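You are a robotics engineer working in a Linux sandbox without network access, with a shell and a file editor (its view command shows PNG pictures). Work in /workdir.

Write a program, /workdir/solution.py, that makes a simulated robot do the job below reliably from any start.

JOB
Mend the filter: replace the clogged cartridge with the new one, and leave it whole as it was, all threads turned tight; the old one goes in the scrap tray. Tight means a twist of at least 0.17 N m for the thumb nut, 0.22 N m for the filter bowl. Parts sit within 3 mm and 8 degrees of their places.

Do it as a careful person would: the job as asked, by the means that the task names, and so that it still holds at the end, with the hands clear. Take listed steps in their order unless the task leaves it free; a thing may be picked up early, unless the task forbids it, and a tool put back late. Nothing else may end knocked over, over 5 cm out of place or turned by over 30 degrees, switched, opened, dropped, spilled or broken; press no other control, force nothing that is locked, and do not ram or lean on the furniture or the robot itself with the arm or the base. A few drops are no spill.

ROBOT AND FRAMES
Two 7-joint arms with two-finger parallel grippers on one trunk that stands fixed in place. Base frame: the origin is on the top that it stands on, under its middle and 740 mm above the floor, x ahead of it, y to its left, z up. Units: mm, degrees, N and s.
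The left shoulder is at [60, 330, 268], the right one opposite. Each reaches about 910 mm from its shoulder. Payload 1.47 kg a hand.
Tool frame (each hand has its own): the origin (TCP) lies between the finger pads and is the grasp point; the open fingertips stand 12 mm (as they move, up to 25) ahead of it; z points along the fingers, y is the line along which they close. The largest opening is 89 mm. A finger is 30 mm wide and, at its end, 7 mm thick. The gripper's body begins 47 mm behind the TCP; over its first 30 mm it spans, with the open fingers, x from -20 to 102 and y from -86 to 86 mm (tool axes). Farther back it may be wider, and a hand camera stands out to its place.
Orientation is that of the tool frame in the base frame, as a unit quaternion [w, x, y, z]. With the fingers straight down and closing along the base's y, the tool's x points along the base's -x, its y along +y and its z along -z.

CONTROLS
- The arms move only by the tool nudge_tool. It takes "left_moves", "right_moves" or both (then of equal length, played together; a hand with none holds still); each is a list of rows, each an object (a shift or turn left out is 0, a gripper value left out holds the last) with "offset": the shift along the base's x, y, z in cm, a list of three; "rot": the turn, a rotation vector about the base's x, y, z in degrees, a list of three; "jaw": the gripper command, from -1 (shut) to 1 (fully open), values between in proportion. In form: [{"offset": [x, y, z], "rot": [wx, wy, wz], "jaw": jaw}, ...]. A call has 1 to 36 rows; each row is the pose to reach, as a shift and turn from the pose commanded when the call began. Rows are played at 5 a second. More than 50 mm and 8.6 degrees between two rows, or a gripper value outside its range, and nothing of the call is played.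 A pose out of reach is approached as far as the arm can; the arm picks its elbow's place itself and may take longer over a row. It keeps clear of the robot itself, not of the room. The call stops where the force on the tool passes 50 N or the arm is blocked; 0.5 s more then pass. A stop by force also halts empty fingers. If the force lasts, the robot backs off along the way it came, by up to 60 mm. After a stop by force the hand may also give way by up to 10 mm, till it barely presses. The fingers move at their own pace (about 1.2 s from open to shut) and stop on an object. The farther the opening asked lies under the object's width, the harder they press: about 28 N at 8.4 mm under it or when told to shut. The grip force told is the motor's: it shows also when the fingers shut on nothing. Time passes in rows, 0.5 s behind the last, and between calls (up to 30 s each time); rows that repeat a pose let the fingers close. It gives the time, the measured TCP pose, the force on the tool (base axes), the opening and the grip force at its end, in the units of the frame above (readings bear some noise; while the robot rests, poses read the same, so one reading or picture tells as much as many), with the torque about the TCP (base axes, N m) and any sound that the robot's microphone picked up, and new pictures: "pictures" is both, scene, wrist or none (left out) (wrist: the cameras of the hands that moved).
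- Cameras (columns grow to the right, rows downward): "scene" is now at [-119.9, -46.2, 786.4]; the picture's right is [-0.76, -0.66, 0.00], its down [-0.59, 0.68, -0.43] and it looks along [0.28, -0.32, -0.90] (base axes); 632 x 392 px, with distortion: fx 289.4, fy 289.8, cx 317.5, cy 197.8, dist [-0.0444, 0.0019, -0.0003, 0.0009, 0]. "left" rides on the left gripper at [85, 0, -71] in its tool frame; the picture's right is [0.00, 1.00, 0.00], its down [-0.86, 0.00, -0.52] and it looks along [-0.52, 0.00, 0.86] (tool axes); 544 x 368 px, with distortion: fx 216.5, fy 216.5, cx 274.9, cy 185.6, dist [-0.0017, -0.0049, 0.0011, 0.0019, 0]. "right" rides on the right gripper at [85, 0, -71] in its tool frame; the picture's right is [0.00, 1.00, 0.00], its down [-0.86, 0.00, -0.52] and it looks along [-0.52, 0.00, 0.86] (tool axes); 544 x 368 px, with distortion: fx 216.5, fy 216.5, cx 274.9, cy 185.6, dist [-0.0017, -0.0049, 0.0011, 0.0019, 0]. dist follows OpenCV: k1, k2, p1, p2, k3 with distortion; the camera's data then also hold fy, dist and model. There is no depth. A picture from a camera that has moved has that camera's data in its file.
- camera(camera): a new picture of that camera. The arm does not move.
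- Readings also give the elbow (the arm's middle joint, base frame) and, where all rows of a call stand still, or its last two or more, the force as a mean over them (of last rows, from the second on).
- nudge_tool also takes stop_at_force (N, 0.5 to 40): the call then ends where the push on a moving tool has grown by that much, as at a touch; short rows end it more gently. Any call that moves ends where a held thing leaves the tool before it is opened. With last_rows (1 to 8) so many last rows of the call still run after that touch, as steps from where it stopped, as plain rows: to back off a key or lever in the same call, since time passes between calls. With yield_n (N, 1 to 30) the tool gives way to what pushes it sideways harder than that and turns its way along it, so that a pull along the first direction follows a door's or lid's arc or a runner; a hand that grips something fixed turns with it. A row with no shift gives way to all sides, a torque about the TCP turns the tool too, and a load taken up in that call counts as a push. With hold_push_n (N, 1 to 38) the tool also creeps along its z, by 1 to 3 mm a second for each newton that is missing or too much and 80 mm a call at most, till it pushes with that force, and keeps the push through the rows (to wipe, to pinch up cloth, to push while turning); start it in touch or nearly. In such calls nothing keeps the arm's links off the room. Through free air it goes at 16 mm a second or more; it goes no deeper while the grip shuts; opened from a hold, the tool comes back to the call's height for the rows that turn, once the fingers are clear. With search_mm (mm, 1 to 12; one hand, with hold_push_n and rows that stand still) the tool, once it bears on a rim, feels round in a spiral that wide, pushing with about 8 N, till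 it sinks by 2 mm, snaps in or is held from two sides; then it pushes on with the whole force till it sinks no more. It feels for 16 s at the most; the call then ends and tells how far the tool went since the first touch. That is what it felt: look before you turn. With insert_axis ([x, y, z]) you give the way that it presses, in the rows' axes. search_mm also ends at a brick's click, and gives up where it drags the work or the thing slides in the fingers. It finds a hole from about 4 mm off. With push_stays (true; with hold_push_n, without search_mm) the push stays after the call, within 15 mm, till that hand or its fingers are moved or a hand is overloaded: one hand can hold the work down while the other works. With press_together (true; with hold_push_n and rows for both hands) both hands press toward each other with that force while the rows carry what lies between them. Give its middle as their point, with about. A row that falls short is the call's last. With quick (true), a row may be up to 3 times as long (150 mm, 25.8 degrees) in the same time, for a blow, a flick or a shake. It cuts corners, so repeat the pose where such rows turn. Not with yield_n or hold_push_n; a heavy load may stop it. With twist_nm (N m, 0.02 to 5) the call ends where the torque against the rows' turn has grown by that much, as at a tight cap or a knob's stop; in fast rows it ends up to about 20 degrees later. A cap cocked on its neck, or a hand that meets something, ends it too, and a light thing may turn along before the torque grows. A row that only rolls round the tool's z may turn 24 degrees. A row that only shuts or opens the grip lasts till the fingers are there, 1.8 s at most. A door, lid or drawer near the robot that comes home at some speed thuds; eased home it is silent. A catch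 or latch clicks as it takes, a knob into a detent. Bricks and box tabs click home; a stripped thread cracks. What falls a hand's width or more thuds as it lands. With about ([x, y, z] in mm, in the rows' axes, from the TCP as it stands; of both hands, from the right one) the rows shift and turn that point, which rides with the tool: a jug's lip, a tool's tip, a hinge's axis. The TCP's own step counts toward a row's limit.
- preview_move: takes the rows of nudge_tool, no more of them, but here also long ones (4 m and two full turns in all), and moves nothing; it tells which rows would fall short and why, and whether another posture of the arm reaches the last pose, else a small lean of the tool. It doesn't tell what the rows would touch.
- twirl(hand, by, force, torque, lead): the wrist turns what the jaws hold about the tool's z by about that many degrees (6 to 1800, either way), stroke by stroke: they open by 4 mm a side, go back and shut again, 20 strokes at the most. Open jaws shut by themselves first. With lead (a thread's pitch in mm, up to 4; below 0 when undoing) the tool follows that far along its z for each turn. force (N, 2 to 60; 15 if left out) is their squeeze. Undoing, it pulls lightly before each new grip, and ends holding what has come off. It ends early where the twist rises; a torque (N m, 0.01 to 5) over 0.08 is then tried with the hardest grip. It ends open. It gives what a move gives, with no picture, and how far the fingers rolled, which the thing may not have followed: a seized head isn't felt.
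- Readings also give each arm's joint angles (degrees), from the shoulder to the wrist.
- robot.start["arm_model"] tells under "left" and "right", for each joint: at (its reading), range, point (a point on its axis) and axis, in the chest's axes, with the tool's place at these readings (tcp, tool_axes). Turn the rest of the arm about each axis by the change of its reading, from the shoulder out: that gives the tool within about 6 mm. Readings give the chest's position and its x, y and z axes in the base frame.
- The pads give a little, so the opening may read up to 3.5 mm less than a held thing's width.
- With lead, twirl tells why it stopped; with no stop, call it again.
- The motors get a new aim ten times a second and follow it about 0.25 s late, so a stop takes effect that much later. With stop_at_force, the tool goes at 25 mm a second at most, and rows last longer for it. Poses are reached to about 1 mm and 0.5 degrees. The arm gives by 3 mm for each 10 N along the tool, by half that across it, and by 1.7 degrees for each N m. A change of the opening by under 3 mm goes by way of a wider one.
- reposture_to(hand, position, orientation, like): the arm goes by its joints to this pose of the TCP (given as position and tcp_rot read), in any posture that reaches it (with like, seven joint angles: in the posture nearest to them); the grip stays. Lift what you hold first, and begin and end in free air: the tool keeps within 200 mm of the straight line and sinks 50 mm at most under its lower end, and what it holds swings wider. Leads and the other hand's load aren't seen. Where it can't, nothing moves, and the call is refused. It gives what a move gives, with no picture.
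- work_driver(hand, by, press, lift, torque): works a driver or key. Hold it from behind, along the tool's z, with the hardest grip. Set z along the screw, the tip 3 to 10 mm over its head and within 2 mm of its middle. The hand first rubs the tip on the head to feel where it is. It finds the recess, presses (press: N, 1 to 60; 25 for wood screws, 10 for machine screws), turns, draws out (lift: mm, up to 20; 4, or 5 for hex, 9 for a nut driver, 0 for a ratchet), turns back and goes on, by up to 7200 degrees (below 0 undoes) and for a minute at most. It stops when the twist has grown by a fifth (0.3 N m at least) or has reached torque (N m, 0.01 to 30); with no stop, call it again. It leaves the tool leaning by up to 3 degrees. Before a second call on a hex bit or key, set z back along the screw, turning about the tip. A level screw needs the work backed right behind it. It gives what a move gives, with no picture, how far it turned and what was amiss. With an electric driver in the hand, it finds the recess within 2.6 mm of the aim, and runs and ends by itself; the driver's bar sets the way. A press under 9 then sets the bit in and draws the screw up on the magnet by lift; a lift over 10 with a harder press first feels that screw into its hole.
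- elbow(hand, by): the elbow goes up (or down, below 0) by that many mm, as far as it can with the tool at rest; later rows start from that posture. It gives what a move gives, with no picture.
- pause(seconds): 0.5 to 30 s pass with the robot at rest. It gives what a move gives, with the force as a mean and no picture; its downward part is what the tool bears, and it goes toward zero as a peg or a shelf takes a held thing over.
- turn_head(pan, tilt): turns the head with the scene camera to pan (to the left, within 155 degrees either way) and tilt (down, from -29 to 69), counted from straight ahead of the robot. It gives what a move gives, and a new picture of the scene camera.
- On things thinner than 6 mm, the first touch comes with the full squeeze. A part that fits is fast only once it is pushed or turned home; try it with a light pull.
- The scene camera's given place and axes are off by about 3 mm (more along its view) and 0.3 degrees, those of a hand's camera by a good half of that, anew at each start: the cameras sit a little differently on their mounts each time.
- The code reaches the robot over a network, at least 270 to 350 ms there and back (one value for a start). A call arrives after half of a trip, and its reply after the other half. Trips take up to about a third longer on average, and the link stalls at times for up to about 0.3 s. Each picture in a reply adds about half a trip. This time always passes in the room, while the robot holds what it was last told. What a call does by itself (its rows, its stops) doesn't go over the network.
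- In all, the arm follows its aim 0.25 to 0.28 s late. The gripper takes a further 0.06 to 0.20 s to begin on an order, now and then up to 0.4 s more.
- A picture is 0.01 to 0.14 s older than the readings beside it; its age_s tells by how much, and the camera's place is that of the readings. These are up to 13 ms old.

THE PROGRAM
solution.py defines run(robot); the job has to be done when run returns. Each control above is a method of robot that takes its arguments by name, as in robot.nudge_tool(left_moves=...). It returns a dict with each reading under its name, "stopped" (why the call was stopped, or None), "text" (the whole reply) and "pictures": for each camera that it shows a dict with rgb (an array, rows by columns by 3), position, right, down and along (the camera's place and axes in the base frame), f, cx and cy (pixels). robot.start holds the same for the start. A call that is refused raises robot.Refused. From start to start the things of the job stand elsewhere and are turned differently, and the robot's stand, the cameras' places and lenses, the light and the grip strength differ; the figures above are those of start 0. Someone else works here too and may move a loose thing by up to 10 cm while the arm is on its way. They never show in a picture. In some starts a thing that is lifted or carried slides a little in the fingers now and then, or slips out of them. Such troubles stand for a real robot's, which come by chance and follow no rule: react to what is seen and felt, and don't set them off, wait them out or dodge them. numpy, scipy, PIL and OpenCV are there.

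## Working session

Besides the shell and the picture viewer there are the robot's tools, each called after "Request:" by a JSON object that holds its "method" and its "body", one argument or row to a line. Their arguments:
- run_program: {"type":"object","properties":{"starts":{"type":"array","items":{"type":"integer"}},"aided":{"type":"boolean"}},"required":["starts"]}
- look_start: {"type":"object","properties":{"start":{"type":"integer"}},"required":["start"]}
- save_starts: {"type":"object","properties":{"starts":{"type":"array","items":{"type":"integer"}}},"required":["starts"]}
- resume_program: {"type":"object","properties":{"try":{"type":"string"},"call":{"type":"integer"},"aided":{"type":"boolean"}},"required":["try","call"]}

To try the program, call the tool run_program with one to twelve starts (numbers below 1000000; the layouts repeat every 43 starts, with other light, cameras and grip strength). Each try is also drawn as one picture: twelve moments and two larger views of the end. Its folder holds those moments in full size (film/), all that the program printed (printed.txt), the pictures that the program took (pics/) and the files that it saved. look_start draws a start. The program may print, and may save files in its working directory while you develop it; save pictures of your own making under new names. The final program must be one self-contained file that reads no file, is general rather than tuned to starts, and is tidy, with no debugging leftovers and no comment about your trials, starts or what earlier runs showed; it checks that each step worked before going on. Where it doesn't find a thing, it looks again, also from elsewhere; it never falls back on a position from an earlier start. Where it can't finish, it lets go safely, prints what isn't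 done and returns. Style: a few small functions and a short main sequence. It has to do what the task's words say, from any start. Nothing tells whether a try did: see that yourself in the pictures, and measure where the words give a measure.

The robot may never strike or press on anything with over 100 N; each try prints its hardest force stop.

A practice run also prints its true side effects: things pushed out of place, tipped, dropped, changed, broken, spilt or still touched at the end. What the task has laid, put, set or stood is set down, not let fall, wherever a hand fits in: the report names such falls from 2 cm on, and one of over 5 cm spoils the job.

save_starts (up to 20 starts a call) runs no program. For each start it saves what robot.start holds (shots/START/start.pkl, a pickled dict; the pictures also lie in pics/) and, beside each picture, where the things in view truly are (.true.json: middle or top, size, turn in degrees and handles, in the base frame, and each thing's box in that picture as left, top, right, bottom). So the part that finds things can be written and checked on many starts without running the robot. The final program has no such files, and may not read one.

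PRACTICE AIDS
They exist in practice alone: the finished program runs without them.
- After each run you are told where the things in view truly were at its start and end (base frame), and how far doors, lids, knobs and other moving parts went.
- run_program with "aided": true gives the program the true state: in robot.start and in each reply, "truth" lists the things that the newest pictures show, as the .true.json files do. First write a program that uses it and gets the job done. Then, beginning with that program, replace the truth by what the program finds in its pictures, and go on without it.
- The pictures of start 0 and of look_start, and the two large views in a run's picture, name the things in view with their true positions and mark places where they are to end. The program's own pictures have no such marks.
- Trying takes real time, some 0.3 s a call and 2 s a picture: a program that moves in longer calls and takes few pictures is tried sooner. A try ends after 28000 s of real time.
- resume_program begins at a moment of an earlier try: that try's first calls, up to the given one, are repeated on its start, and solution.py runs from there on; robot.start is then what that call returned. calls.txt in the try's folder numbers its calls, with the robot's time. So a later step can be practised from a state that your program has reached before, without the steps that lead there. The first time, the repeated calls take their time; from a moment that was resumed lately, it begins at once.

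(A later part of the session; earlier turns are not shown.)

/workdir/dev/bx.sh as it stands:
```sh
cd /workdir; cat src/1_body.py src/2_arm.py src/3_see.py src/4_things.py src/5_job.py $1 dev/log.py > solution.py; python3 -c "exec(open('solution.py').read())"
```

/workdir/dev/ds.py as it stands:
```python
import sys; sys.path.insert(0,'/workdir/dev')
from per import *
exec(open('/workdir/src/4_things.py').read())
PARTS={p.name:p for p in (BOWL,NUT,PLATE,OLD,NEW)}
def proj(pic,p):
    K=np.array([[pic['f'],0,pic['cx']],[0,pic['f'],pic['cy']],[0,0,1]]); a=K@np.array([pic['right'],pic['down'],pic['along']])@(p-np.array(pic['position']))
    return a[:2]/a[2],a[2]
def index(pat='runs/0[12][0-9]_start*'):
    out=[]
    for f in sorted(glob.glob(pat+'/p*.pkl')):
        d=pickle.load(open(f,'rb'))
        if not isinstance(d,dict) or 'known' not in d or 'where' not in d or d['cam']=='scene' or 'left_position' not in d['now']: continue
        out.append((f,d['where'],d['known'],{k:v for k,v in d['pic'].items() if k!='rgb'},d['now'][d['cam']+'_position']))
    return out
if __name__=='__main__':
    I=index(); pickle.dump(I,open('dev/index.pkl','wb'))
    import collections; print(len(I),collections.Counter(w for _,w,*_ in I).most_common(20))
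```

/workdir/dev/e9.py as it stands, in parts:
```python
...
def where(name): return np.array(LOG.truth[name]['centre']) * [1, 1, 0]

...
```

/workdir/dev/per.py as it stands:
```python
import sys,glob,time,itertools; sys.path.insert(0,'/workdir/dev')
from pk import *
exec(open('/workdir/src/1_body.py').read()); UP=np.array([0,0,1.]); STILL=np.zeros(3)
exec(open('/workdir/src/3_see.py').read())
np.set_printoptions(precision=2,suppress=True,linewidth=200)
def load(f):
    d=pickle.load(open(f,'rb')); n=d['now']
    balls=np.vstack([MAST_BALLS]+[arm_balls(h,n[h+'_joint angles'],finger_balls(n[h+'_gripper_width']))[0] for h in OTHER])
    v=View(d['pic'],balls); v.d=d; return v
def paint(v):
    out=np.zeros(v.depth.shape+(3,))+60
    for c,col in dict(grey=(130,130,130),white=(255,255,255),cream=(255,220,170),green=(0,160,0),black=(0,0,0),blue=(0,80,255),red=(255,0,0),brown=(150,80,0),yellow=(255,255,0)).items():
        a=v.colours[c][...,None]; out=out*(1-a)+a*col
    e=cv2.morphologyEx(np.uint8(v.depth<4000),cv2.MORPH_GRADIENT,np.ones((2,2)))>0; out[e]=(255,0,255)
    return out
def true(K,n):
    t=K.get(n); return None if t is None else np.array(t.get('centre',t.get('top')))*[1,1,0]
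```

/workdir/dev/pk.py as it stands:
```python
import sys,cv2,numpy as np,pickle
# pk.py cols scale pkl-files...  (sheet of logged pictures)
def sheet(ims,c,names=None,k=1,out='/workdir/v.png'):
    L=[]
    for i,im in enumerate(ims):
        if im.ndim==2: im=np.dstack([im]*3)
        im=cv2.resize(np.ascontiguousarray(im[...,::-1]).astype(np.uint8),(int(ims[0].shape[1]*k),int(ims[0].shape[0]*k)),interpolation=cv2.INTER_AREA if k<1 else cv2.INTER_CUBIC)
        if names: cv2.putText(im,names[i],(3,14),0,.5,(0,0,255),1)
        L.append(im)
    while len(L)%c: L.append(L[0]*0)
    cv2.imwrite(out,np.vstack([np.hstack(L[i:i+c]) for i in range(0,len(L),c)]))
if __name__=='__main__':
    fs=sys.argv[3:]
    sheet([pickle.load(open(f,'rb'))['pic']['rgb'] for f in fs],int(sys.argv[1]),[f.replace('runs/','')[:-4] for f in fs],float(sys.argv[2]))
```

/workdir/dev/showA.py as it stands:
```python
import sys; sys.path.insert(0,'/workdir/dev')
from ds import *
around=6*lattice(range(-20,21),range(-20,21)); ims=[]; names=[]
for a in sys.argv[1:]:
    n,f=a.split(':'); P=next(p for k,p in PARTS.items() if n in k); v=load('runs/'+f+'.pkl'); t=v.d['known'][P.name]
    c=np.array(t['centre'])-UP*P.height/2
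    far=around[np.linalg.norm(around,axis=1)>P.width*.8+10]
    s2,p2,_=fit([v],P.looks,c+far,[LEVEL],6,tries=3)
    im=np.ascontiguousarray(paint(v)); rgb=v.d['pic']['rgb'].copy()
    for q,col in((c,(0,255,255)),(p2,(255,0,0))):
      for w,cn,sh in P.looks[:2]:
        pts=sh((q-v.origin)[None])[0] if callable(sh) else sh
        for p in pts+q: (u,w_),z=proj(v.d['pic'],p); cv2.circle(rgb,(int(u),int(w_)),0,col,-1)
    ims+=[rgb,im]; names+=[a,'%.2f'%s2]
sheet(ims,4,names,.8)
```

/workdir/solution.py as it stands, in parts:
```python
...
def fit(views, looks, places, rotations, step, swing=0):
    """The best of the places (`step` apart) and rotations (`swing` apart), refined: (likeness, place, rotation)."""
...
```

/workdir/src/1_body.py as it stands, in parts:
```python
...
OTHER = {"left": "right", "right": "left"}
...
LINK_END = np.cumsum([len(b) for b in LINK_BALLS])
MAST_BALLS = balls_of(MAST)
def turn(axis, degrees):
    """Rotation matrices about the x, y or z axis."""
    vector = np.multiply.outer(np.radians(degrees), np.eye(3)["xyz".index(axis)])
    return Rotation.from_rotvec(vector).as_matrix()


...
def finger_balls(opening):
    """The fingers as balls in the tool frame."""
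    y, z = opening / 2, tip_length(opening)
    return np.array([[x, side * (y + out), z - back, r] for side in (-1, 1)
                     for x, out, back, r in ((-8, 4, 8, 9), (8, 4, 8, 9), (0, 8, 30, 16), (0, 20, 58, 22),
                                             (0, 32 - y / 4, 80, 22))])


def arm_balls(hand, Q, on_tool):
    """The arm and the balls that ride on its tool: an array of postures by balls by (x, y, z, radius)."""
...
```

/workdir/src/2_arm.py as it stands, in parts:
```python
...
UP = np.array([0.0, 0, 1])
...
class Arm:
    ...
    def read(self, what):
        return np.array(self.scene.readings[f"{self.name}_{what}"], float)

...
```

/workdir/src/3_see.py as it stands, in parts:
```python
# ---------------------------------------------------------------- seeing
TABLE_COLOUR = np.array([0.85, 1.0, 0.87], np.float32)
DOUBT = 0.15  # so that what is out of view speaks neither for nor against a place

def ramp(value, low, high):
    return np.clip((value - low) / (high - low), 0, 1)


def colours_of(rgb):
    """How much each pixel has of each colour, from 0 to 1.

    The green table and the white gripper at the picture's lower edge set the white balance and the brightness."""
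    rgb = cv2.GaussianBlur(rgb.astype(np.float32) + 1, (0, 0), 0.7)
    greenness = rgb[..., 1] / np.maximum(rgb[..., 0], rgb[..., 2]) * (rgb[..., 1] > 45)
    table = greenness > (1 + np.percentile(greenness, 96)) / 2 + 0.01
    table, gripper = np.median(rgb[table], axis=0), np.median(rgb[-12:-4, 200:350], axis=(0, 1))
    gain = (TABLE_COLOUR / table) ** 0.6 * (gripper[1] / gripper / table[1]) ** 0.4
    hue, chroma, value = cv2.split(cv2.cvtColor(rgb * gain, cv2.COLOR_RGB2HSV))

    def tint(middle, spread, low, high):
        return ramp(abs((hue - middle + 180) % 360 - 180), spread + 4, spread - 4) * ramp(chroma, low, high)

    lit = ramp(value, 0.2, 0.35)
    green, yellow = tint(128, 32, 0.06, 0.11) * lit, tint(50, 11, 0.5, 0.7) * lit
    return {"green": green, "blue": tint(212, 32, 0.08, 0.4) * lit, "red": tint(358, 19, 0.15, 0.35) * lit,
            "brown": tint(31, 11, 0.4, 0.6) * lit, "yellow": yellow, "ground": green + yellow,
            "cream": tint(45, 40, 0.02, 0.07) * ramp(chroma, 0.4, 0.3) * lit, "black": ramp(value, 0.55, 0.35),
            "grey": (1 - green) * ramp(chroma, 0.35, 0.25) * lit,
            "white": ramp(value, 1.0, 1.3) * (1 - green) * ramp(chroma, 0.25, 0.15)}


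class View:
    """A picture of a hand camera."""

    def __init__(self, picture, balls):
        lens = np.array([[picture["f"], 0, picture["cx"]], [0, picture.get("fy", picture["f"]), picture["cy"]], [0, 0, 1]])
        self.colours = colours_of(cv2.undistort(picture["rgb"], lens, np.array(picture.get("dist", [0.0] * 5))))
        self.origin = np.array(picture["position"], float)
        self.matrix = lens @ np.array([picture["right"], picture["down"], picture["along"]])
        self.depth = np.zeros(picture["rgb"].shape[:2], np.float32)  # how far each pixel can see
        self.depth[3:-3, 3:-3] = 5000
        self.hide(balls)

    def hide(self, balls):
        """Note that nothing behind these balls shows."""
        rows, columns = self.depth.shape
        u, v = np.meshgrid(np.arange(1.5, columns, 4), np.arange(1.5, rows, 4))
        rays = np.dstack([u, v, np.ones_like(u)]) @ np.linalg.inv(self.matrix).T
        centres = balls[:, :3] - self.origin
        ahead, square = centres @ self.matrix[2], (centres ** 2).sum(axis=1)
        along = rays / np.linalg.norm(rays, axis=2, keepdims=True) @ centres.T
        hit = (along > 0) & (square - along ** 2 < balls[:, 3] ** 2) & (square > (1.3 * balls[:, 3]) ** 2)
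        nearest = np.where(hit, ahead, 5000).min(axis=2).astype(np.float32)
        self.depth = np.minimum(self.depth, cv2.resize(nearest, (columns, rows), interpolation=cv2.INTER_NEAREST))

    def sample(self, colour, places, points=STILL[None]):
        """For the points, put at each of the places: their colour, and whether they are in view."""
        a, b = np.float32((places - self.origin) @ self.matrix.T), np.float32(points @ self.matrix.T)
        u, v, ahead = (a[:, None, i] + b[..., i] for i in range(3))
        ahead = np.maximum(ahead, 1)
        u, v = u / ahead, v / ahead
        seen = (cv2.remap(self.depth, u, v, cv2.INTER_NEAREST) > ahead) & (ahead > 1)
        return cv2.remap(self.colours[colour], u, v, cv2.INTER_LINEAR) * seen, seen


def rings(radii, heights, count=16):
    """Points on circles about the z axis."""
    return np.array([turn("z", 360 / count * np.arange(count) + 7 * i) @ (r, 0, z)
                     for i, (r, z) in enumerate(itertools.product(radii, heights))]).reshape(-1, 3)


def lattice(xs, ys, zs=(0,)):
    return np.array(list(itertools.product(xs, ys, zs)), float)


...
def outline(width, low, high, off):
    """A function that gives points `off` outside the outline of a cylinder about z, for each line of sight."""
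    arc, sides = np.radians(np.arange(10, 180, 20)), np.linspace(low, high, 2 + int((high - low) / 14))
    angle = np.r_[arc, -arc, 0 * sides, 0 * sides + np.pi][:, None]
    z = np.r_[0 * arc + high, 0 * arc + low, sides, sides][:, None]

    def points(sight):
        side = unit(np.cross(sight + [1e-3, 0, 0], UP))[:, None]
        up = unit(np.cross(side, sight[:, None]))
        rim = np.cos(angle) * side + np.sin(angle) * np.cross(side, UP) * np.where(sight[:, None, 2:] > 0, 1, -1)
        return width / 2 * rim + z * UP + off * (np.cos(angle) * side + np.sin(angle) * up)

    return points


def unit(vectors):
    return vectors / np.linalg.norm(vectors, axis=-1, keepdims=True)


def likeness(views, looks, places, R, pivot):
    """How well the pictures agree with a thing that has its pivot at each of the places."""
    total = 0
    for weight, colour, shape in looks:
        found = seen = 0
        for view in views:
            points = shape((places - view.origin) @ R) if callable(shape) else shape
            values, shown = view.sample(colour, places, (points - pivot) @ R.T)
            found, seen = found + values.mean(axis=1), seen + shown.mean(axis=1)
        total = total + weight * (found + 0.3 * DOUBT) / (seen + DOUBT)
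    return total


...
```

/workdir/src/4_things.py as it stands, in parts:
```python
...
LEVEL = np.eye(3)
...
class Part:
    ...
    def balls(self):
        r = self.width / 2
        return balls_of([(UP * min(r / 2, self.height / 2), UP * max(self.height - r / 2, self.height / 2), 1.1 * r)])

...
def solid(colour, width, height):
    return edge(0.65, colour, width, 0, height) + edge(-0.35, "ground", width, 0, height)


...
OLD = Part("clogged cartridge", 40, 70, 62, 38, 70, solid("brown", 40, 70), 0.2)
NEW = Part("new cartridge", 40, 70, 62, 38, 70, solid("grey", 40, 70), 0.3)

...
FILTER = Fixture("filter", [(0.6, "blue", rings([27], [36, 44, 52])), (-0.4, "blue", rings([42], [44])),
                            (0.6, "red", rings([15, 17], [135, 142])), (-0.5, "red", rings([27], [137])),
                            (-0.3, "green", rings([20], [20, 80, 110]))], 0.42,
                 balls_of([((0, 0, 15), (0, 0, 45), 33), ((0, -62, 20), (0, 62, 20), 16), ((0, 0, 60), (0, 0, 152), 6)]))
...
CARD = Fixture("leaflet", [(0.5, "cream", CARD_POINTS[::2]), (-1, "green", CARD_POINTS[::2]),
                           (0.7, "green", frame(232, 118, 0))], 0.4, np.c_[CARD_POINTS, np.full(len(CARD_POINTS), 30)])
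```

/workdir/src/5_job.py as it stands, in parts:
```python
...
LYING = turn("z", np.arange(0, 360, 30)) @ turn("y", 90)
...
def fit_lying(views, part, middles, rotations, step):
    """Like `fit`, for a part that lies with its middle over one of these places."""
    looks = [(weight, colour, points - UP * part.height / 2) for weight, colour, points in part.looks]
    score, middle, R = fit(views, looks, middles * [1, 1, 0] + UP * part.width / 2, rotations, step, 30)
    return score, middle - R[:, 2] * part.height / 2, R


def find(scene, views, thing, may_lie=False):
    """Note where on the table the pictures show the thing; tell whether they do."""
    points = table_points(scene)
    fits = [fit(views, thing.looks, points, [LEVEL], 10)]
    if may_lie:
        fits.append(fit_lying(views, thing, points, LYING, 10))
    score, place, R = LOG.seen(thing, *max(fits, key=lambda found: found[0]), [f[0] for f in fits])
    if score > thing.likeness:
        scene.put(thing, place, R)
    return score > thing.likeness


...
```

```bash
cd /workdir; python3 - <<'EOF'
s=open('src/3_see.py').read()
a=s.index("def colours_of("); b=s.index("class View:")
s=s[:a]+'''def tinges(rgb):
    """How green colours are against magenta, and how blue against red; both are 0 for grey."""
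    red, green, blue = np.moveaxis(np.log(rgb), -1, 0)
    return green - (red + blue) / 2, blue - red


def colours_of(rgb):
    """How much each pixel has of each colour, from 0 to 1.

    The table, greener than the white gripper at the picture's lower edge, sets the white balance and the brightness."""
    rgb = cv2.GaussianBlur(rgb.astype(np.float32) + 1, (0, 0), 0.7)
    greenish, bluish = tinges(rgb / np.median(rgb[-12:-4, 200:350], axis=(0, 1)))
    table = (abs(greenish - 0.15) < 0.07) & (abs(bluish) < 0.25) & (rgb[..., 1] > 45)
    rgb *= TABLE_COLOUR / np.median(rgb[table | ~table.any()], axis=0)
    greenish, bluish = tinges(rgb)
    hue, chroma, value = cv2.split(cv2.cvtColor(rgb, cv2.COLOR_RGB2HSV))
    lit = ramp(value, 0.2, 0.35)

    def tint(middle, spread, low, high):
        return ramp(abs((hue - middle + 180) % 360 - 180), spread + 4, spread - 4) * ramp(chroma, low, high) * lit

    green = ramp(abs(greenish - 0.19), 0.12, 0.085) * ramp(abs(bluish - 0.05), 0.4, 0.28) * lit
    yellow = tint(50, 11, 0.5, 0.7)
    return {"green": green, "yellow": yellow, "ground": green + yellow, "red": tint(358, 19, 0.15, 0.35),
            "blue": tint(212, 32, BL[0], BL[1]), "brown": tint(31, 11, 0.4, 0.6), "black": ramp(value, 0.55, 0.35),
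            "cream": tint(45, 40, 0.02, 0.07) * ramp(chroma, 0.4, 0.3), "grey": (1 - green) * ramp(chroma, 0.35, 0.25) * lit,
            "white": ramp(value, 1.0, 1.3) * (1 - green) * ramp(chroma, 0.25, 0.15)}


'''+s[b:]
s=s.replace("[0.85, 1.0, 0.87]","[0.83, 1.0, 0.87]").replace("DOUBT = 0.15","BL=[.1,.28]\nDOUBT = 0.15")
s=s.replace("        self.hide(balls)\n","        self.hide(balls + [0, 0, 0, 3])\n")
open('src/3_see.py','w').write(s)
EOF
export OMP_NUM_THREADS=1; (python3 dev/evA.py bowl clog > /tmp/a1 &  python3 dev/evA.py nut plate new > /tmp/a2; wait); cat /tmp/a1 /tmp/a2 | sed 's/np.float64//g;s/np.float32//g';python3 dev/showA.py nut:016_start7/p164r nut:020_start24/p256l new:016_start3/p243l new:020_start13/p351r bowl:016_start20/p083l bowl:020_start18/p115r
```

```text
filter bowl 23 score [0.39 0.4  0.48 0.59] err [1.94 2.92 3.85] false [0.14 0.24 0.28] 0.22s
   worst [('016_start3/p437r', (0.39), (1.7)), ('020_start11/p116l', (0.39), (1.6)), ('016_start20/p083l', (0.4), (1.5))] [('016_start15/p083l', (0.28)), ('020_start11/p116l', (0.25))]
clogged cartridge 28 score [0.66 0.7  0.85 0.87] err [2.07 3.84 5.07] false [0.22 0.32 0.42] 0.22s
   worst [('016_start3/p215l', (0.66), (5.1)), ('016_start3/p207r', (0.67), (2.3)), ('020_start7/p279r', (0.67), (2.7))] [('016_start3/p215l', (0.42)), ('020_start7/p279r', (0.39))]
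thumb nut 23 score [0.69 0.77 0.85 0.87] err [3.27 4.35 4.96] false [0.32 0.33 0.45] 0.20s
   worst [('016_start3/p325r', (0.69), (2.9)), ('020_start12/p567l', (0.75), (4.0)), ('020_start12/p303l', (0.76), (4.3))] [('020_start12/p570l', (0.45)), ('020_start12/p567l', (0.43))]
seal plate 26 score [0.57 0.8  0.87 0.87] err [1.92 3.14 3.64] false [0.32 0.33 0.34] 0.20s
   worst [('020_start13/p291r', (0.57), (0.5)), ('016_start3/p299r', (0.79), (3.2)), ('016_start3/p187r', (0.8), (2.2))] [('016_start24/p177l', (0.34)), ('016_start15/p185l', (0.33))]
new cartridge 20 score [0.19 0.34 0.71 0.87] err [  2.69 100.26 135.87] false [0.37 0.5  0.57] 0.23s
   worst [('020_start13/p351r', (0.19), (117.3)), ('020_start27/p306l', (0.31), (135.9)), ('016_start3/p243l', (0.35), (98.4))] [('020_start2/p305r', (0.57)), ('020_start2/p330r', (0.57))]
```

View /workdir/v.png

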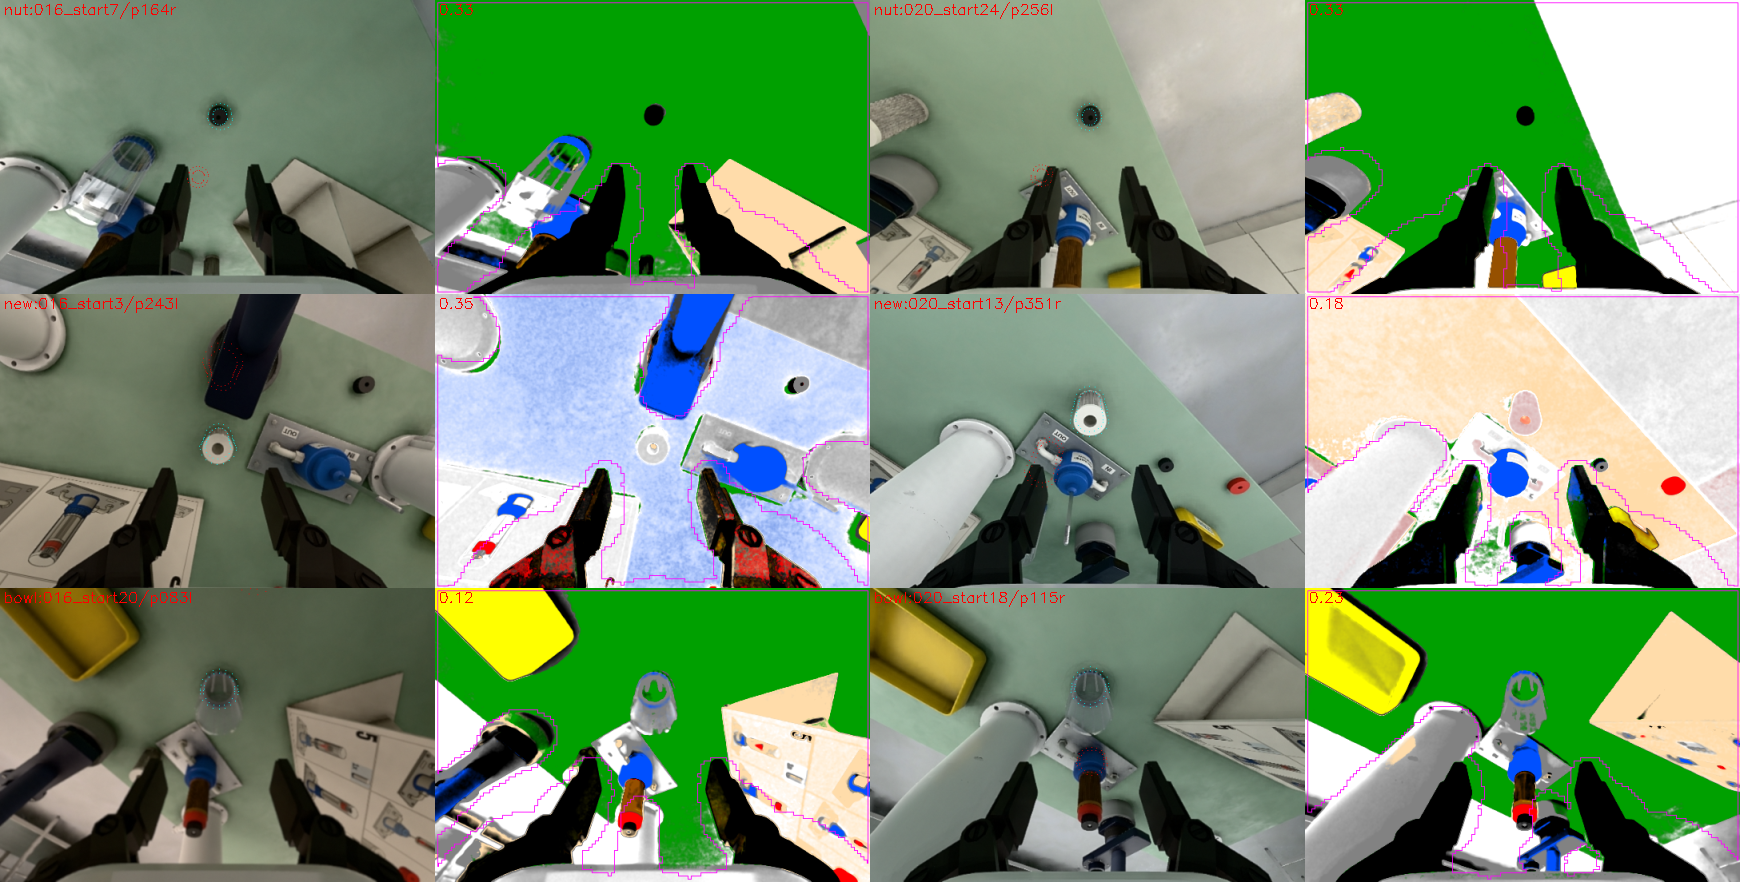

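```bash
cd /workdir; python3 - <<'EOF'
s=open('src/3_see.py').read()
def rep(a,b):
    global s
    assert s.count(a)==1,(s.count(a),a)
    s=s.replace(a,b)
rep('''from 0 to 1.

    The table, greener than the white gripper at the picture's lower edge, sets the white balance and the brightness."""''','''from 0 to 1. The green table sets white balance and brightness."""''')
rep("tinges(rgb / np.median(rgb[-12:-4, 200:350], axis=(0, 1)))","tinges(rgb)")
rep("(abs(greenish - 0.15) < 0.07) & (abs(bluish) < 0.25)","(abs(greenish - 0.17) < 0.08) & (abs(bluish + 0.1) < 0.45)")
open('src/3_see.py','w').write(s)
EOF
export OMP_NUM_THREADS=1; (python3 dev/evA.py bowl clog > /tmp/a1 &  python3 dev/evA.py nut plate new > /tmp/a2; wait); cat /tmp/a1 /tmp/a2 | sed 's/np.float64//g;s/np.float32//g'
cat > dev/wb.py <<'EOF'
import sys; sys.path.insert(0,'/workdir/dev')
from ds import *
I=pickle.load(open('dev/index.pkl','rb')); out=[]
for f,w,K,pic,pos in I:
    if not w.startswith('view'): continue
    rgb=pickle.load(open(f,'rb'))['pic']['rgb']; c=colours_of(rgb); g=c['green']
    out.append(((g>.8).mean(),((g>.2)&(g<.8)).mean()/max((g>.8).mean(),.01),f))
fs=[o[2] for o in sorted(out)[:4]]+[o[2] for o in sorted(out,key=lambda o:-o[1])[:4]]
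print(len(out),np.percentile([o[0] for o in out],[0,5,50]),np.percentile([o[1] for o in out],[50,95,100]))
ims=[];names=[]
for f in fs: v=load(f); ims+=[v.d['pic']['rgb'],paint(v)]; names+=[f[5:],'']
sheet(ims,4,names,.7)
EOF
python3 dev/wb.py
```

```text
filter bowl 23 score [0.38 0.41 0.48 0.59] err [1.94 2.93 3.52] false [0.14 0.25 0.28] 0.27s
   worst [('016_start3/p437r', (0.38), (1.7)), ('020_start11/p116l', (0.4), (1.9)), ('016_start20/p083l', (0.4), (1.5))] [('016_start15/p083l', (0.28)), ('020_start18/p115r', (0.26))]
clogged cartridge 28 score [0.61 0.68 0.85 0.87] err [2.07 3.84 4.48] false [0.22 0.31 0.43] 0.28s
   worst [('016_start3/p215l', (0.61), (4.5)), ('016_start3/p207r', (0.66), (2.3)), ('020_start7/p279r', (0.67), (2.7))] [('016_start3/p215l', (0.43)), ('020_start7/p279r', (0.39))]
thumb nut 23 score [0.72 0.75 0.85 0.87] err [3.09 4.64 4.96] false [0.32 0.33 0.47] 0.20s
   worst [('020_start12/p542l', (0.72), (4.9)), ('020_start12/p567l', (0.72), (3.8)), ('020_start12/p303l', (0.74), (3.9))] [('020_start12/p570l', (0.47)), ('020_start12/p567l', (0.45))]
seal plate 26 score [0.78 0.8  0.87 0.87] err [1.95 3.12 3.64] false [0.32 0.33 0.34] 0.23s
   worst [('016_start3/p187r', (0.78), (2.0)), ('016_start3/p299r', (0.78), (3.2)), ('020_start12/p474l', (0.79), (1.2))] [('016_start24/p177l', (0.34)), ('016_start15/p185l', (0.33))]
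new cartridge 20 score [0.4  0.54 0.81 0.87] err [1.99 4.43 5.03] false [0.42 0.57 0.59] 0.26s
   worst [('020_start7/p380l', (0.4), (1.6)), ('020_start7/p355l', (0.54), (1.2)), ('020_start7/p389r', (0.54), (5.0))] [('016_start3/p243l', (0.59)), ('020_start27/p306l', (0.58))]
526 [0.11 0.13 0.33] [0.04 0.09 0.36]
```

View /workdir/v.png

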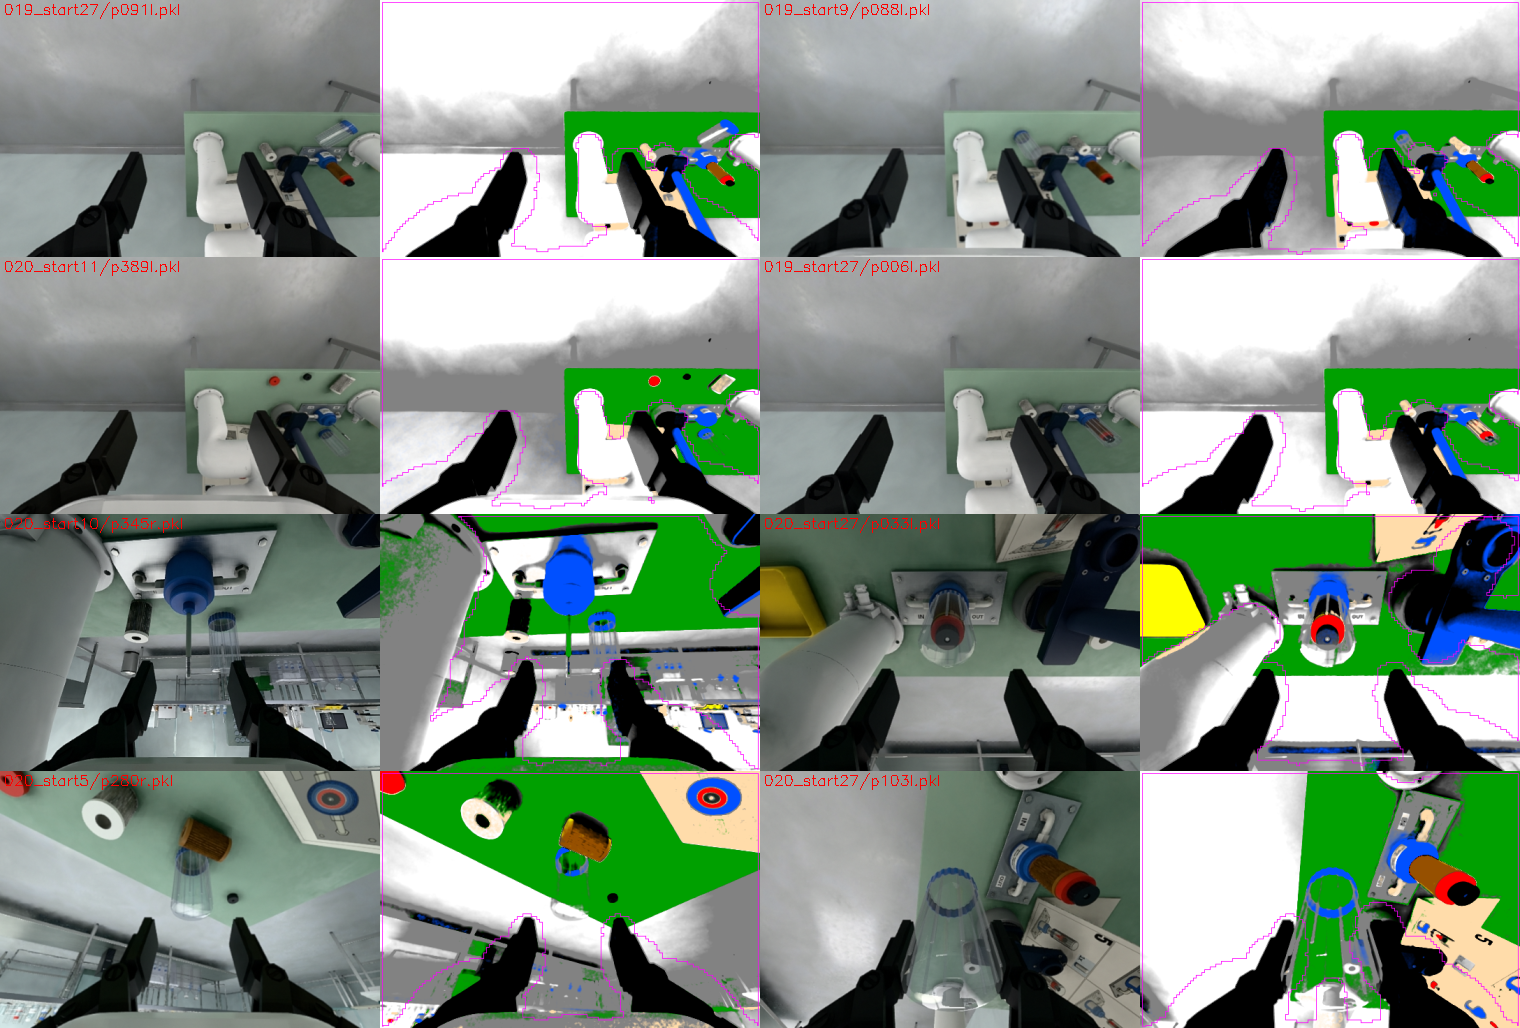

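```bash
cd /workdir; python3 - <<'EOF'
s=open('src/3_see.py').read()
def rep(a,b):
    global s
    assert s.count(a)==1,(s.count(a),a)
    s=s.replace(a,b)
rep('''    z = np.r_[0 * arc + high, 0 * arc + low, sides, sides][:, None]
''','''    z = np.r_[0 * arc + high, 0 * arc + low, sides, sides][:, None]
    off = off * np.resize([0.4, 1.3, 0.9], z.shape)
''')
rep('''"""A function that gives points `off` outside''','''"""A function that gives points about `off` outside''')
rep("total = total + weight * (found + 0.3 * DOUBT) / (seen + DOUBT)","total = total + weight * (found + DOUBT * (weight < 0) / 2) / (seen + DOUBT)")
rep("DOUBT = 0.15  # so that what is out of view speaks neither for nor against a place","DOUBT = 0.15  # so that a place that is hardly in view cannot agree well with anything")
open('src/3_see.py','w').write(s)
s=open('src/4_things.py').read()
rep('''solid("grey", 40, 70), 0.3)''','''solid("grey", 40, 70) + [
    (0.6, "white", rings([11, 18], [70])), (-0.3, "white", rings([3], [70], 6)), (-0.3, "white", rings([24], [70]))], 0.3)''')
open('src/4_things.py','w').write(s)
EOF
export OMP_NUM_THREADS=1; (python3 dev/evA.py bowl clog > /tmp/a1 &  python3 dev/evA.py nut plate new > /tmp/a2; wait); cat /tmp/a1 /tmp/a2 | sed 's/np.float64//g;s/np.float32//g'
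```

```text
filter bowl 23 score [0.22 0.25 0.3  0.39] err [1.95 2.89 4.31] false [0.01 0.1  0.14] 0.29s
   worst [('016_start20/p083l', (0.22), (1.6)), ('020_start11/p116l', (0.25), (1.2)), ('016_start3/p437r', (0.25), (1.7))] [('020_start18/p115r', (0.14)), ('016_start15/p083l', (0.14))]
clogged cartridge 28 score [0.48 0.53 0.71 0.75] err [2.14 3.84 4.42] false [0.09 0.22 0.23] 0.28s
   worst [('016_start3/p215l', (0.48), (3.5)), ('016_start3/p207r', (0.52), (0.7)), ('020_start7/p279r', (0.53), (2.3))] [('016_start5/p210r', (0.23)), ('020_start4/p299r', (0.23))]
thumb nut 23 score [0.56 0.59 0.72 0.79] err [2.12 3.27 3.49] false [0.16 0.21 0.23] 0.24s
   worst [('020_start12/p567l', (0.56), (1.6)), ('020_start12/p303l', (0.57), (2.6)), ('020_start12/p542l', (0.59), (3.0))] [('020_start4/p233l', (0.23)), ('020_start12/p567l', (0.22))]
seal plate 26 score [0.62 0.66 0.72 0.78] err [1.7  2.94 3.3 ] false [0.05 0.13 0.19] 0.22s
   worst [('020_start2/p369r', (0.62), (1.7)), ('020_start12/p474l', (0.65), (1.7)), ('016_start3/p187r', (0.66), (1.2))] [('020_start12/p474l', (0.19)), ('020_start12/p505l', (0.13))]
new cartridge 20 score [0.81 0.89 1.16 1.27] err [2.36 3.29 4.16] false [0.23 0.37 0.4 ] 0.30s
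   worst [('020_start7/p380l', (0.81), (2.5)), ('020_start7/p355l', (0.88), (1.7)), ('020_start7/p389r', (0.89), (2.9))] [('020_start2/p330r', (0.4)), ('016_start3/p243l', (0.39))]
```

```bash
cd /workdir; python3 - <<'EOF'
s=open('src/5_job.py').read()
a=s.index("    looks = [(weight, colour, points - UP"); b=s.index("def find(")
s=s[:a]+'''    return fit(views, part.looks, middles * [1, 1, 0] + UP * part.width / 2, rotations, step, 30, UP * part.height / 2)


'''+s[b:]
open('src/5_job.py','w').write(s)
EOF
cat > dev/evB.py <<'EOF'
"""search groups"""
import sys; sys.path.insert(0,'/workdir/dev')
from ds import *
I=pickle.load(open('dev/index.pkl','rb'))
TABLE = lattice(np.arange(-350, 651, 10), np.arange(-750, 751, 10)); LYING = turn("z", np.arange(0, 360, 30)) @ turn("y", 90)
groups=[];last=None
for f,w,K,pic,pos in I:
    n=int(f[-8:-5]); r=f.split('/')[1]
    if 'search' in w or w=='view<drop':
        if last and last[0]==r and n-last[1]<14 and len(groups[-1])<3: groups[-1].append(f)
        elif last and last[0]==r and n-last[1]<25: pass
        else: groups.append([f])
        last=(r,n)
par=int(sys.argv[1])
for g in groups[par::2]:
    V=[load(f) for f in g]; K=V[-1].d['known']
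    first=next(K0 for f,w,K0,*_ in I if f.split('/')[1]==g[0].split('/')[1] and 'filter bowl' in K0); F=np.array(first['filter bowl']['centre'])*[1,1,0]; sg=np.sign(first['filter bowl']['yaw'])
    hide=[FILTER.balls+np.r_[F,0]]
    if 'leaflet' in K: hide.append(np.c_[CARD.balls[:,:3]@turn('z',K['leaflet']['yaw']).T+np.array(K['leaflet']['centre'])*[1,1,0],CARD.balls[:,3]])
    for v in V: v.hide(np.vstack(hide))
    P=TABLE[((TABLE[:,0]-F[0])*sg<230)&((TABLE[:,0]-F[0])*sg>-530)]; P=P[np.linalg.norm(P-V[0].origin*[1,1,0],axis=1)<450]
    line=[]
    for n,part in PARTS.items():
        t=K.get(n)
        if not t or 'centre' not in t: continue
        c=np.array(t['centre']); on=0<c[2]<62; lying=45<t['tilt']<135
        if not (on and lying) and (hash(g[0][-8:-5]+n)%3 if False else 0): continue
        a=fit(V,part.looks,P,[LEVEL],10); b=fit(V,part.looks,P+UP*part.width/2,LYING,10,30,UP*part.height/2)
        s,p,R=max(a,b,key=lambda x:x[0]); m=p+R[:,2]*part.height/2; e=np.linalg.norm((m-c)[:2])
        ang=0
        vis=sum(float(v.sample('green',c[None])[1][0,0]) for v in V)
        print(g[0][5:-4],len(g),n.replace(' ','_'),'L' if on and lying else 'S' if on else '-','%.2f %.2f %.0f %.0f'%(a[0],b[0],e,vis),int(m[0]),int(m[1]),flush=True)
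EOF
export OMP_NUM_THREADS=1; time (timeout 560 python3 dev/evB.py 0 > /tmp/b0 &  timeout 560 python3 dev/evB.py 1 > /tmp/b1; wait); cat > dev/sumB.py <<'EOF'
import numpy as np,collections
rows=[l.split() for f in('/tmp/b0','/tmp/b1') for l in open(f)]
for n in sorted({r[2] for r in rows}):
    R=[r for r in rows if r[2]==n]; ok=[];false=[];wrong=[]
    for r in R:
        a,b,e,vis=map(float,r[4:8]); got='S' if a>b else 'L'
        if r[3]==got and e<10: ok.append((max(a,b),got,abs(a-b),e))
        elif r[3]!='-' and vis>0: wrong.append(' '.join(r[:2]+r[3:]))
        else: false.append((max(a,b),r[0],got,r[8],r[9]))
    print(n,'ok S',sorted(o[0] for o in ok if o[1]=='S')[:6],len(ok),'L',sorted(o[0] for o in ok if o[1]=='L'),'\n  false',sorted(false)[::-1][:5],'\n  wrong',wrong)
EOF
python3 dev/sumB.py
```

```text
clogged_cartridge ok S [0.29, 0.59, 0.6, 0.6, 0.65, 0.71] 10 L [0.35, 0.44, 0.44, 0.52] 
  false [(0.61, '019_start9/p212l', 'L', '-133', '-154'), (0.46, '019_start27/p080l', 'L', '-86', '-240'), (0.43, '019_start4/p171l', 'S', '-90', '-125'), (0.39, '019_start2/p167r', 'S', '141', '178'), (0.34, '020_start10/p208l', 'S', '95', '-170')] 
  wrong ['019_start2/p237r 3 S 0.10 0.14 413 1 95 -296', '020_start2/p319r 3 S 0.28 0.14 475 1 260 315']
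filter_bowl ok S [0.3, 0.37, 0.38, 0.38, 0.39, 0.39] 21 L [0.54, 0.57, 0.68] 
  false [(0.52, '019_start9/p212l', 'L', '54', '121'), (0.44, '019_start4/p079l', 'L', '-6', '-241'), (0.38, '019_start4/p171l', 'L', '-55', '-138'), (0.35, '019_start6/p168l', 'L', '-46', '-115'), (0.3, '020_start24/p143l', 'L', '170', '-151')] 
  wrong ['019_start9/p176l 2 S 0.20 0.32 357 1 36 -236', '020_start12/p397r 3 S 0.33 0.39 202 2 124 -289', '020_start13/p396r 3 S 0.21 0.29 122 2 106 120', '020_start18/p377r 3 S 0.38 0.43 218 3 25 172', '020_start27/p257l 3 S 0.29 0.40 212 3 -57 -216', '020_start5/p325l 3 S 0.28 0.33 240 1 352 -147', '020_start7/p308l 3 S 0.36 0.45 179 3 64 105', '019_start14/p091r 3 S 0.36 0.38 155 3 123 288', '020_start27/p323l 3 S 0.41 0.41 3 1 139 -142']
new_cartridge ok S [0.61, 0.67, 0.7, 0.71, 0.82, 0.87] 22 L [0.64, 0.65, 0.68] 
  false [(0.64, '019_start10/p077l', 'S', '96', '-301'), (0.63, '019_start27/p178l', 'L', '84', '-293'), (0.58, '020_start2/p265r', 'L', '85', '-316'), (0.58, '019_start6/p168l', 'L', '49', '-353'), (0.58, '019_start2/p237r', 'L', '97', '-305')] 
  wrong ['019_start2/p078r 2 S 0.50 0.71 641 1 80 -301', '020_start5/p325l 3 L 0.33 0.63 222 3 268 -1', '020_start7/p308l 3 S 0.33 0.46 317 2 118 236', '019_start9/p078l 3 S 0.56 0.61 431 1 88 324', '020_start18/p268r 3 S 0.43 0.60 300 1 100 -311', '020_start4/p378l 3 L 0.31 0.52 236 3 9 -9', '020_start7/p215l 3 S 0.32 0.66 327 3 383 -20']
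seal_plate ok S [0.48, 0.58, 0.67, 0.68, 0.69, 0.69] 19 L [] 
  false [(0.56, '019_start4/p171l', 'L', '-130', '-105'), (0.54, '020_start10/p303r', 'L', '-69', '-240'), (0.43, '019_start4/p079l', 'L', '-63', '-186'), (0.43, '019_start27/p080l', 'L', '-81', '-311'), (0.41, '020_start24/p143l', 'L', '165', '-369')] 
  wrong []
thumb_nut ok S [0.57, 0.58, 0.58, 0.6, 0.6, 0.62] 12 L [0.77] 
  false [(0.63, '019_start2/p237r', 'L', '-202', '15'), (0.6, '019_start10/p077l', 'L', '57', '73'), (0.57, '019_start6/p078l', 'L', '-33', '-40'), (0.51, '019_start9/p078l', 'L', '-38', '-40'), (0.5, '019_start9/p212l', 'L', '1', '139')] 
  wrong ['020_start12/p397r 3 S 0.15 0.22 311 2 141 -457', '020_start13/p396r 3 S 0.80 0.80 3 2 257 51', '020_start18/p377r 3 S 0.57 0.59 4 1 -35 200', '020_start2/p265r 3 S 0.71 0.71 5 2 -2 174', '020_start2/p381r 3 S 0.79 0.79 2 2 -1 171', '020_start27/p257l 3 S 0.71 0.73 5 1 -125 -249', '020_start5/p325l 3 S 0.25 0.28 149 1 369 96', '020_start18/p268r 3 S 0.24 0.19 744 1 460 -351', '020_start2/p319r 3 S 0.77 0.77 1 3 -1 170', '020_start27/p323l 3 S 0.14 0.17 553 1 29 278', '020_start4/p378l 3 S 0.82 0.82 4 2 -135 -200']
real	8m54.083s
user	17m21.090s
sys	0m5.362s
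```

```bash
cd /workdir; python3 - <<'EOF'
s=open('src/3_see.py').read()
def rep(a,b):
    global s
    assert s.count(a)==1,(s.count(a),a)
    s=s.replace(a,b)
rep('''    def __init__(self, picture, balls):''','''    def __init__(self, picture):''')
rep('''        self.hide(balls + [0, 0, 0, 3])

    def hide(self, balls):
        """Note that nothing behind these balls shows."""
''','''
    def past(self, balls, margin):
        """This view without what lies behind these balls, or within the margin of them."""
''')
a=s.index("        centres = balls[:, :3] - self.origin"); b=s.index("    def sample(")
s=s[:a]+'''        centres, radii = balls[:, :3] - self.origin, balls[:, 3] + margin
        front, square = centres @ self.matrix[2] - radii, (centres ** 2).sum(axis=1)
        along = unit(rays) @ centres.T
        hit = (along > 0) & (square - along ** 2 < radii ** 2) & (square > (1.3 * radii) ** 2)
        nearest = np.where(hit, front, 5000).min(axis=2, initial=5000).astype(np.float32)
        view = copy.copy(self)
        view.depth = np.minimum(self.depth, cv2.resize(nearest, (columns, rows), interpolation=cv2.INTER_NEAREST))
        return view

'''+s[b:]
u='''def unit(vectors):
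    return vectors / np.linalg.norm(vectors, axis=-1, keepdims=True)


'''
s=s.replace(u,'').replace("def tinges(",u+"def tinges(").replace("BL=[.1,.28]\n","").replace("BL[0], BL[1]","0.1, 0.28")
open('src/3_see.py','w').write(s)
s=open('src/1_body.py').read(); s="import copy\n"+s; open('src/1_body.py','w').write(s)
s=open('dev/per.py').read()
rep("""    balls=np.vstack([MAST_BALLS]+[arm_balls(h,n[h+'_joint angles'],finger_balls(n[h+'_gripper_width']))[0] for h in OTHER])
    v=View(d['pic'],balls); v.d=d; return v""","""    B={h:arm_balls(h,n[h+'_joint angles'],finger_balls(n[h+'_gripper_width']))[0] for h in OTHER}; own=B[d['cam']]
    v=View(d['pic']).past(own,3).past(np.vstack([MAST_BALLS,B[OTHER[d['cam']]],own[:LINK_END[0]]]),14); v.d=d; return v""")
open('dev/per.py','w').write(s)
s=open('dev/evB.py').read()
rep("    for v in V: v.hide(np.vstack(hide))\n","    V0=[v.past(np.vstack(hide),10) for v in V]\n")
rep("<450]","<350]")
rep("        if not (on and lying) and (hash(g[0][-8:-5]+n)%3 if False else 0): continue\n","""        if c[2]>62: continue
        oth=[np.zeros((0,4))]+[PARTS[k].balls+np.r_[np.array(K[k]['centre'])-UP*PARTS[k].height/2,0] for k in PARTS if k!=n and k in K]
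        V=[v.past(np.vstack(oth),10) for v in V0]
""")
open('dev/evB.py','w').write(s)
EOF
export OMP_NUM_THREADS=1; time (timeout 560 python3 dev/evB.py 0 > /tmp/b0 &  timeout 560 python3 dev/evB.py 1 > /tmp/b1; wait); python3 dev/sumB.py; grep " L " /tmp/b0 /tmp/b1
```

```text
clogged_cartridge ok S [0.59, 0.6, 0.6, 0.65, 0.71] 9 L [0.44, 0.46, 0.49, 0.52] 
  false [(0.19, '020_start12/p397r', 'L', '185', '-278'), (0.16, '020_start4/p378l', 'L', '30', '-135'), (0.14, '020_start11/p336l', 'L', '35', '-124'), (0.14, '020_start10/p373l', 'L', '133', '-127'), (0.13, '020_start12/p490l', 'L', '5', '-299')] 
  wrong ['019_start2/p237r 3 S 0.06 0.14 479 1 10 -315', '020_start18/p377r 3 S 0.29 0.30 20 1 85 512', '020_start2/p319r 3 S 0.09 0.20 294 1 184 145']
filter_bowl ok S [0.29, 0.3, 0.33, 0.36, 0.36, 0.38] 27 L [0.54, 0.56, 0.68] 
  false [(0.47, '019_start9/p212l', 'L', '151', '85'), (0.3, '019_start9/p176l', 'L', '-30', '-240'), (0.24, '019_start6/p168l', 'L', '-74', '-155'), (0.23, '020_start4/p329r', 'L', '-85', '-212'), (0.17, '019_start4/p171l', 'L', '26', '-136')] 
  wrong ['020_start13/p396r 3 S 0.03 0.14 237 2 236 156', '020_start10/p303r 3 S 0.09 0.32 72 1 197 -173']
new_cartridge ok S [0.74, 0.87, 0.9, 0.92, 0.92, 0.96] 19 L [0.62, 0.64, 0.65, 0.68] 
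  false [(0.7, '019_start6/p078l', 'L', '132', '-84'), (0.64, '020_start27/p323l', 'L', '83', '348'), (0.62, '020_start2/p265r', 'L', '182', '120'), (0.59, '019_start6/p168l', 'L', '13', '-318'), (0.57, '019_start2/p237r', 'L', '16', '-341')] 
  wrong ['019_start2/p078r 2 S 0.49 0.67 240 1 118 119', '019_start4/p171l 2 S 0.65 0.60 11 1 110 118', '020_start7/p308l 3 S 0.33 0.49 354 2 133 271', '019_start14/p091r 3 S 0.40 0.55 316 2 68 303', '019_start9/p078l 3 S 0.55 0.67 413 1 97 306', '020_start18/p268r 3 S 0.43 0.27 405 1 456 -240', '020_start4/p378l 3 L 0.21 0.65 145 2 208 -320', '020_start7/p215l 3 S 0.24 0.45 315 2 136 230']
seal_plate ok S [0.67, 0.68, 0.69, 0.69, 0.69, 0.69] 16 L [] 
  false [(0.23, '019_start9/p212l', 'L', '120', '-337'), (0.19, '020_start18/p377r', 'S', '286', '319'), (0.17, '020_start4/p329r', 'S', '9', '-523'), (0.15, '020_start10/p303r', 'L', '6', '-365')] 
  wrong ['020_start12/p397r 3 S 0.14 0.16 209 1 192 -299', '020_start2/p319r 3 S 0.15 0.15 120 2 185 111', '020_start5/p262l 3 S 0.12 0.36 39 1 467 -134']
thumb_nut ok S [0.58, 0.58, 0.6, 0.6, 0.6, 0.62] 13 L [0.77] 
  false [(0.53, '020_start5/p325l', 'L', '373', '35'), (0.52, '019_start4/p171l', 'L', '62', '-270'), (0.43, '020_start10/p303r', 'L', '20', '-370'), (0.42, '020_start7/p308l', 'L', '146', '176'), (0.38, '020_start10/p373l', 'L', '258', '-325')] 
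  wrong ['020_start12/p397r 3 S 0.15 0.18 341 2 181 -457', '020_start13/p396r 3 S 0.80 0.80 3 2 257 51', '020_start18/p377r 3 S 0.41 0.50 177 1 106 297', '020_start2/p265r 3 S 0.20 0.31 476 2 2 -306', '020_start2/p381r 3 S 0.79 0.79 2 2 -1 171', '020_start27/p257l 3 S 0.20 0.32 154 1 21 -281', '020_start18/p268r 3 S 0.07 0.11 689 1 492 -238', '020_start2/p319r 3 S 0.20 0.35 163 3 105 294', '020_start27/p323l 3 S 0.31 0.32 552 1 30 277']
/tmp/b0:019_start10/p077l 2 filter_bowl L 0.18 0.68 4 2 -163 -168
/tmp/b0:019_start2/p237r 3 thumb_nut L 0.18 0.23 307 0 78 -92
/tmp/b0:019_start27/p178l 2 filter_bowl L 0.05 0.56 2 1 128 -150
/tmp/b0:020_start10/p373l 1 new_cartridge L 0.31 0.68 1 1 269 -350
/tmp/b0:020_start11/p336l 3 new_cartridge L 0.28 0.65 3 3 160 -174
/tmp/b0:020_start18/p377r 3 new_cartridge L 0.41 0.64 2 3 268 343
/tmp/b0:020_start4/p329r 3 clogged_cartridge L 0.27 0.44 4 3 9 -546
/tmp/b0:020_start5/p325l 3 clogged_cartridge L 0.36 0.49 4 3 385 63
/tmp/b0:020_start5/p325l 3 new_cartridge L 0.28 0.62 7 3 471 -93
/tmp/b0:020_start7/p308l 3 thumb_nut L 0.37 0.42 209 0 146 176
/tmp/b1:019_start2/p167r 3 thumb_nut L 0.59 0.77 1 3 310 108
/tmp/b1:019_start27/p080l 3 filter_bowl L 0.07 0.54 4 3 125 -153
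/tmp/b1:020_start10/p303r 3 clogged_cartridge L 0.27 0.52 0 1 181 -696
/tmp/b1:020_start4/p378l 3 clogged_cartridge L 0.07 0.16 407 0 30 -135
/tmp/b1:020_start4/p378l 3 new_cartridge L 0.21 0.65 145 2 208 -320
/tmp/b1:020_start5/p262l 3 clogged_cartridge L 0.26 0.46 4 1 386 64
/tmp/b1:020_start7/p215l 3 thumb_nut L 0.17 0.23 138 0 171 447
real	3m42.214s
user	6m53.151s
sys	0m3.718s
```

```bash
cd /workdir; cat > dev/top.py <<'EOF'
import sys; sys.path.insert(0,'/workdir/dev')
from ds import *
ims=[];names=[]
for a in sys.argv[1:]:
    f,x,y=a.split(':'); d=pickle.load(open('runs/'+f+'.pkl','rb')); pic=d['pic']
    X,Y=np.meshgrid(np.arange(-150,150,.75),np.arange(-150,150,.75),indexing='ij'); P=np.dstack([float(x)-X,float(y)-Y,X*0+3]).reshape(-1,3)
    K=np.array([[pic['f'],0,pic['cx']],[0,pic['f'],pic['cy']],[0,0,1]]); u=(P-pic['position'])@(K@np.array([pic['right'],pic['down'],pic['along']])).T
    im=cv2.remap(pic['rgb'],np.float32(u[:,0]/u[:,2]).reshape(X.shape),np.float32(u[:,1]/u[:,2]).reshape(X.shape),cv2.INTER_CUBIC)
    for k in range(0,400,40): im[k,::4]=255; im[::4,k]=255
    ims.append(im); names.append(a)
sheet(ims,4,names)
EOF
python3 dev/top.py 020_start13/p351r:150:180 016_start3/p243l:150:180 019_start6/p078l:132:-84 020_start4/p378l:208:-320 020_start2/p265r:182:120 019_start9/p212l:151:85 020_start5/p325l:373:35 019_start4/p171l:110:118
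```

```text
(no output)
```

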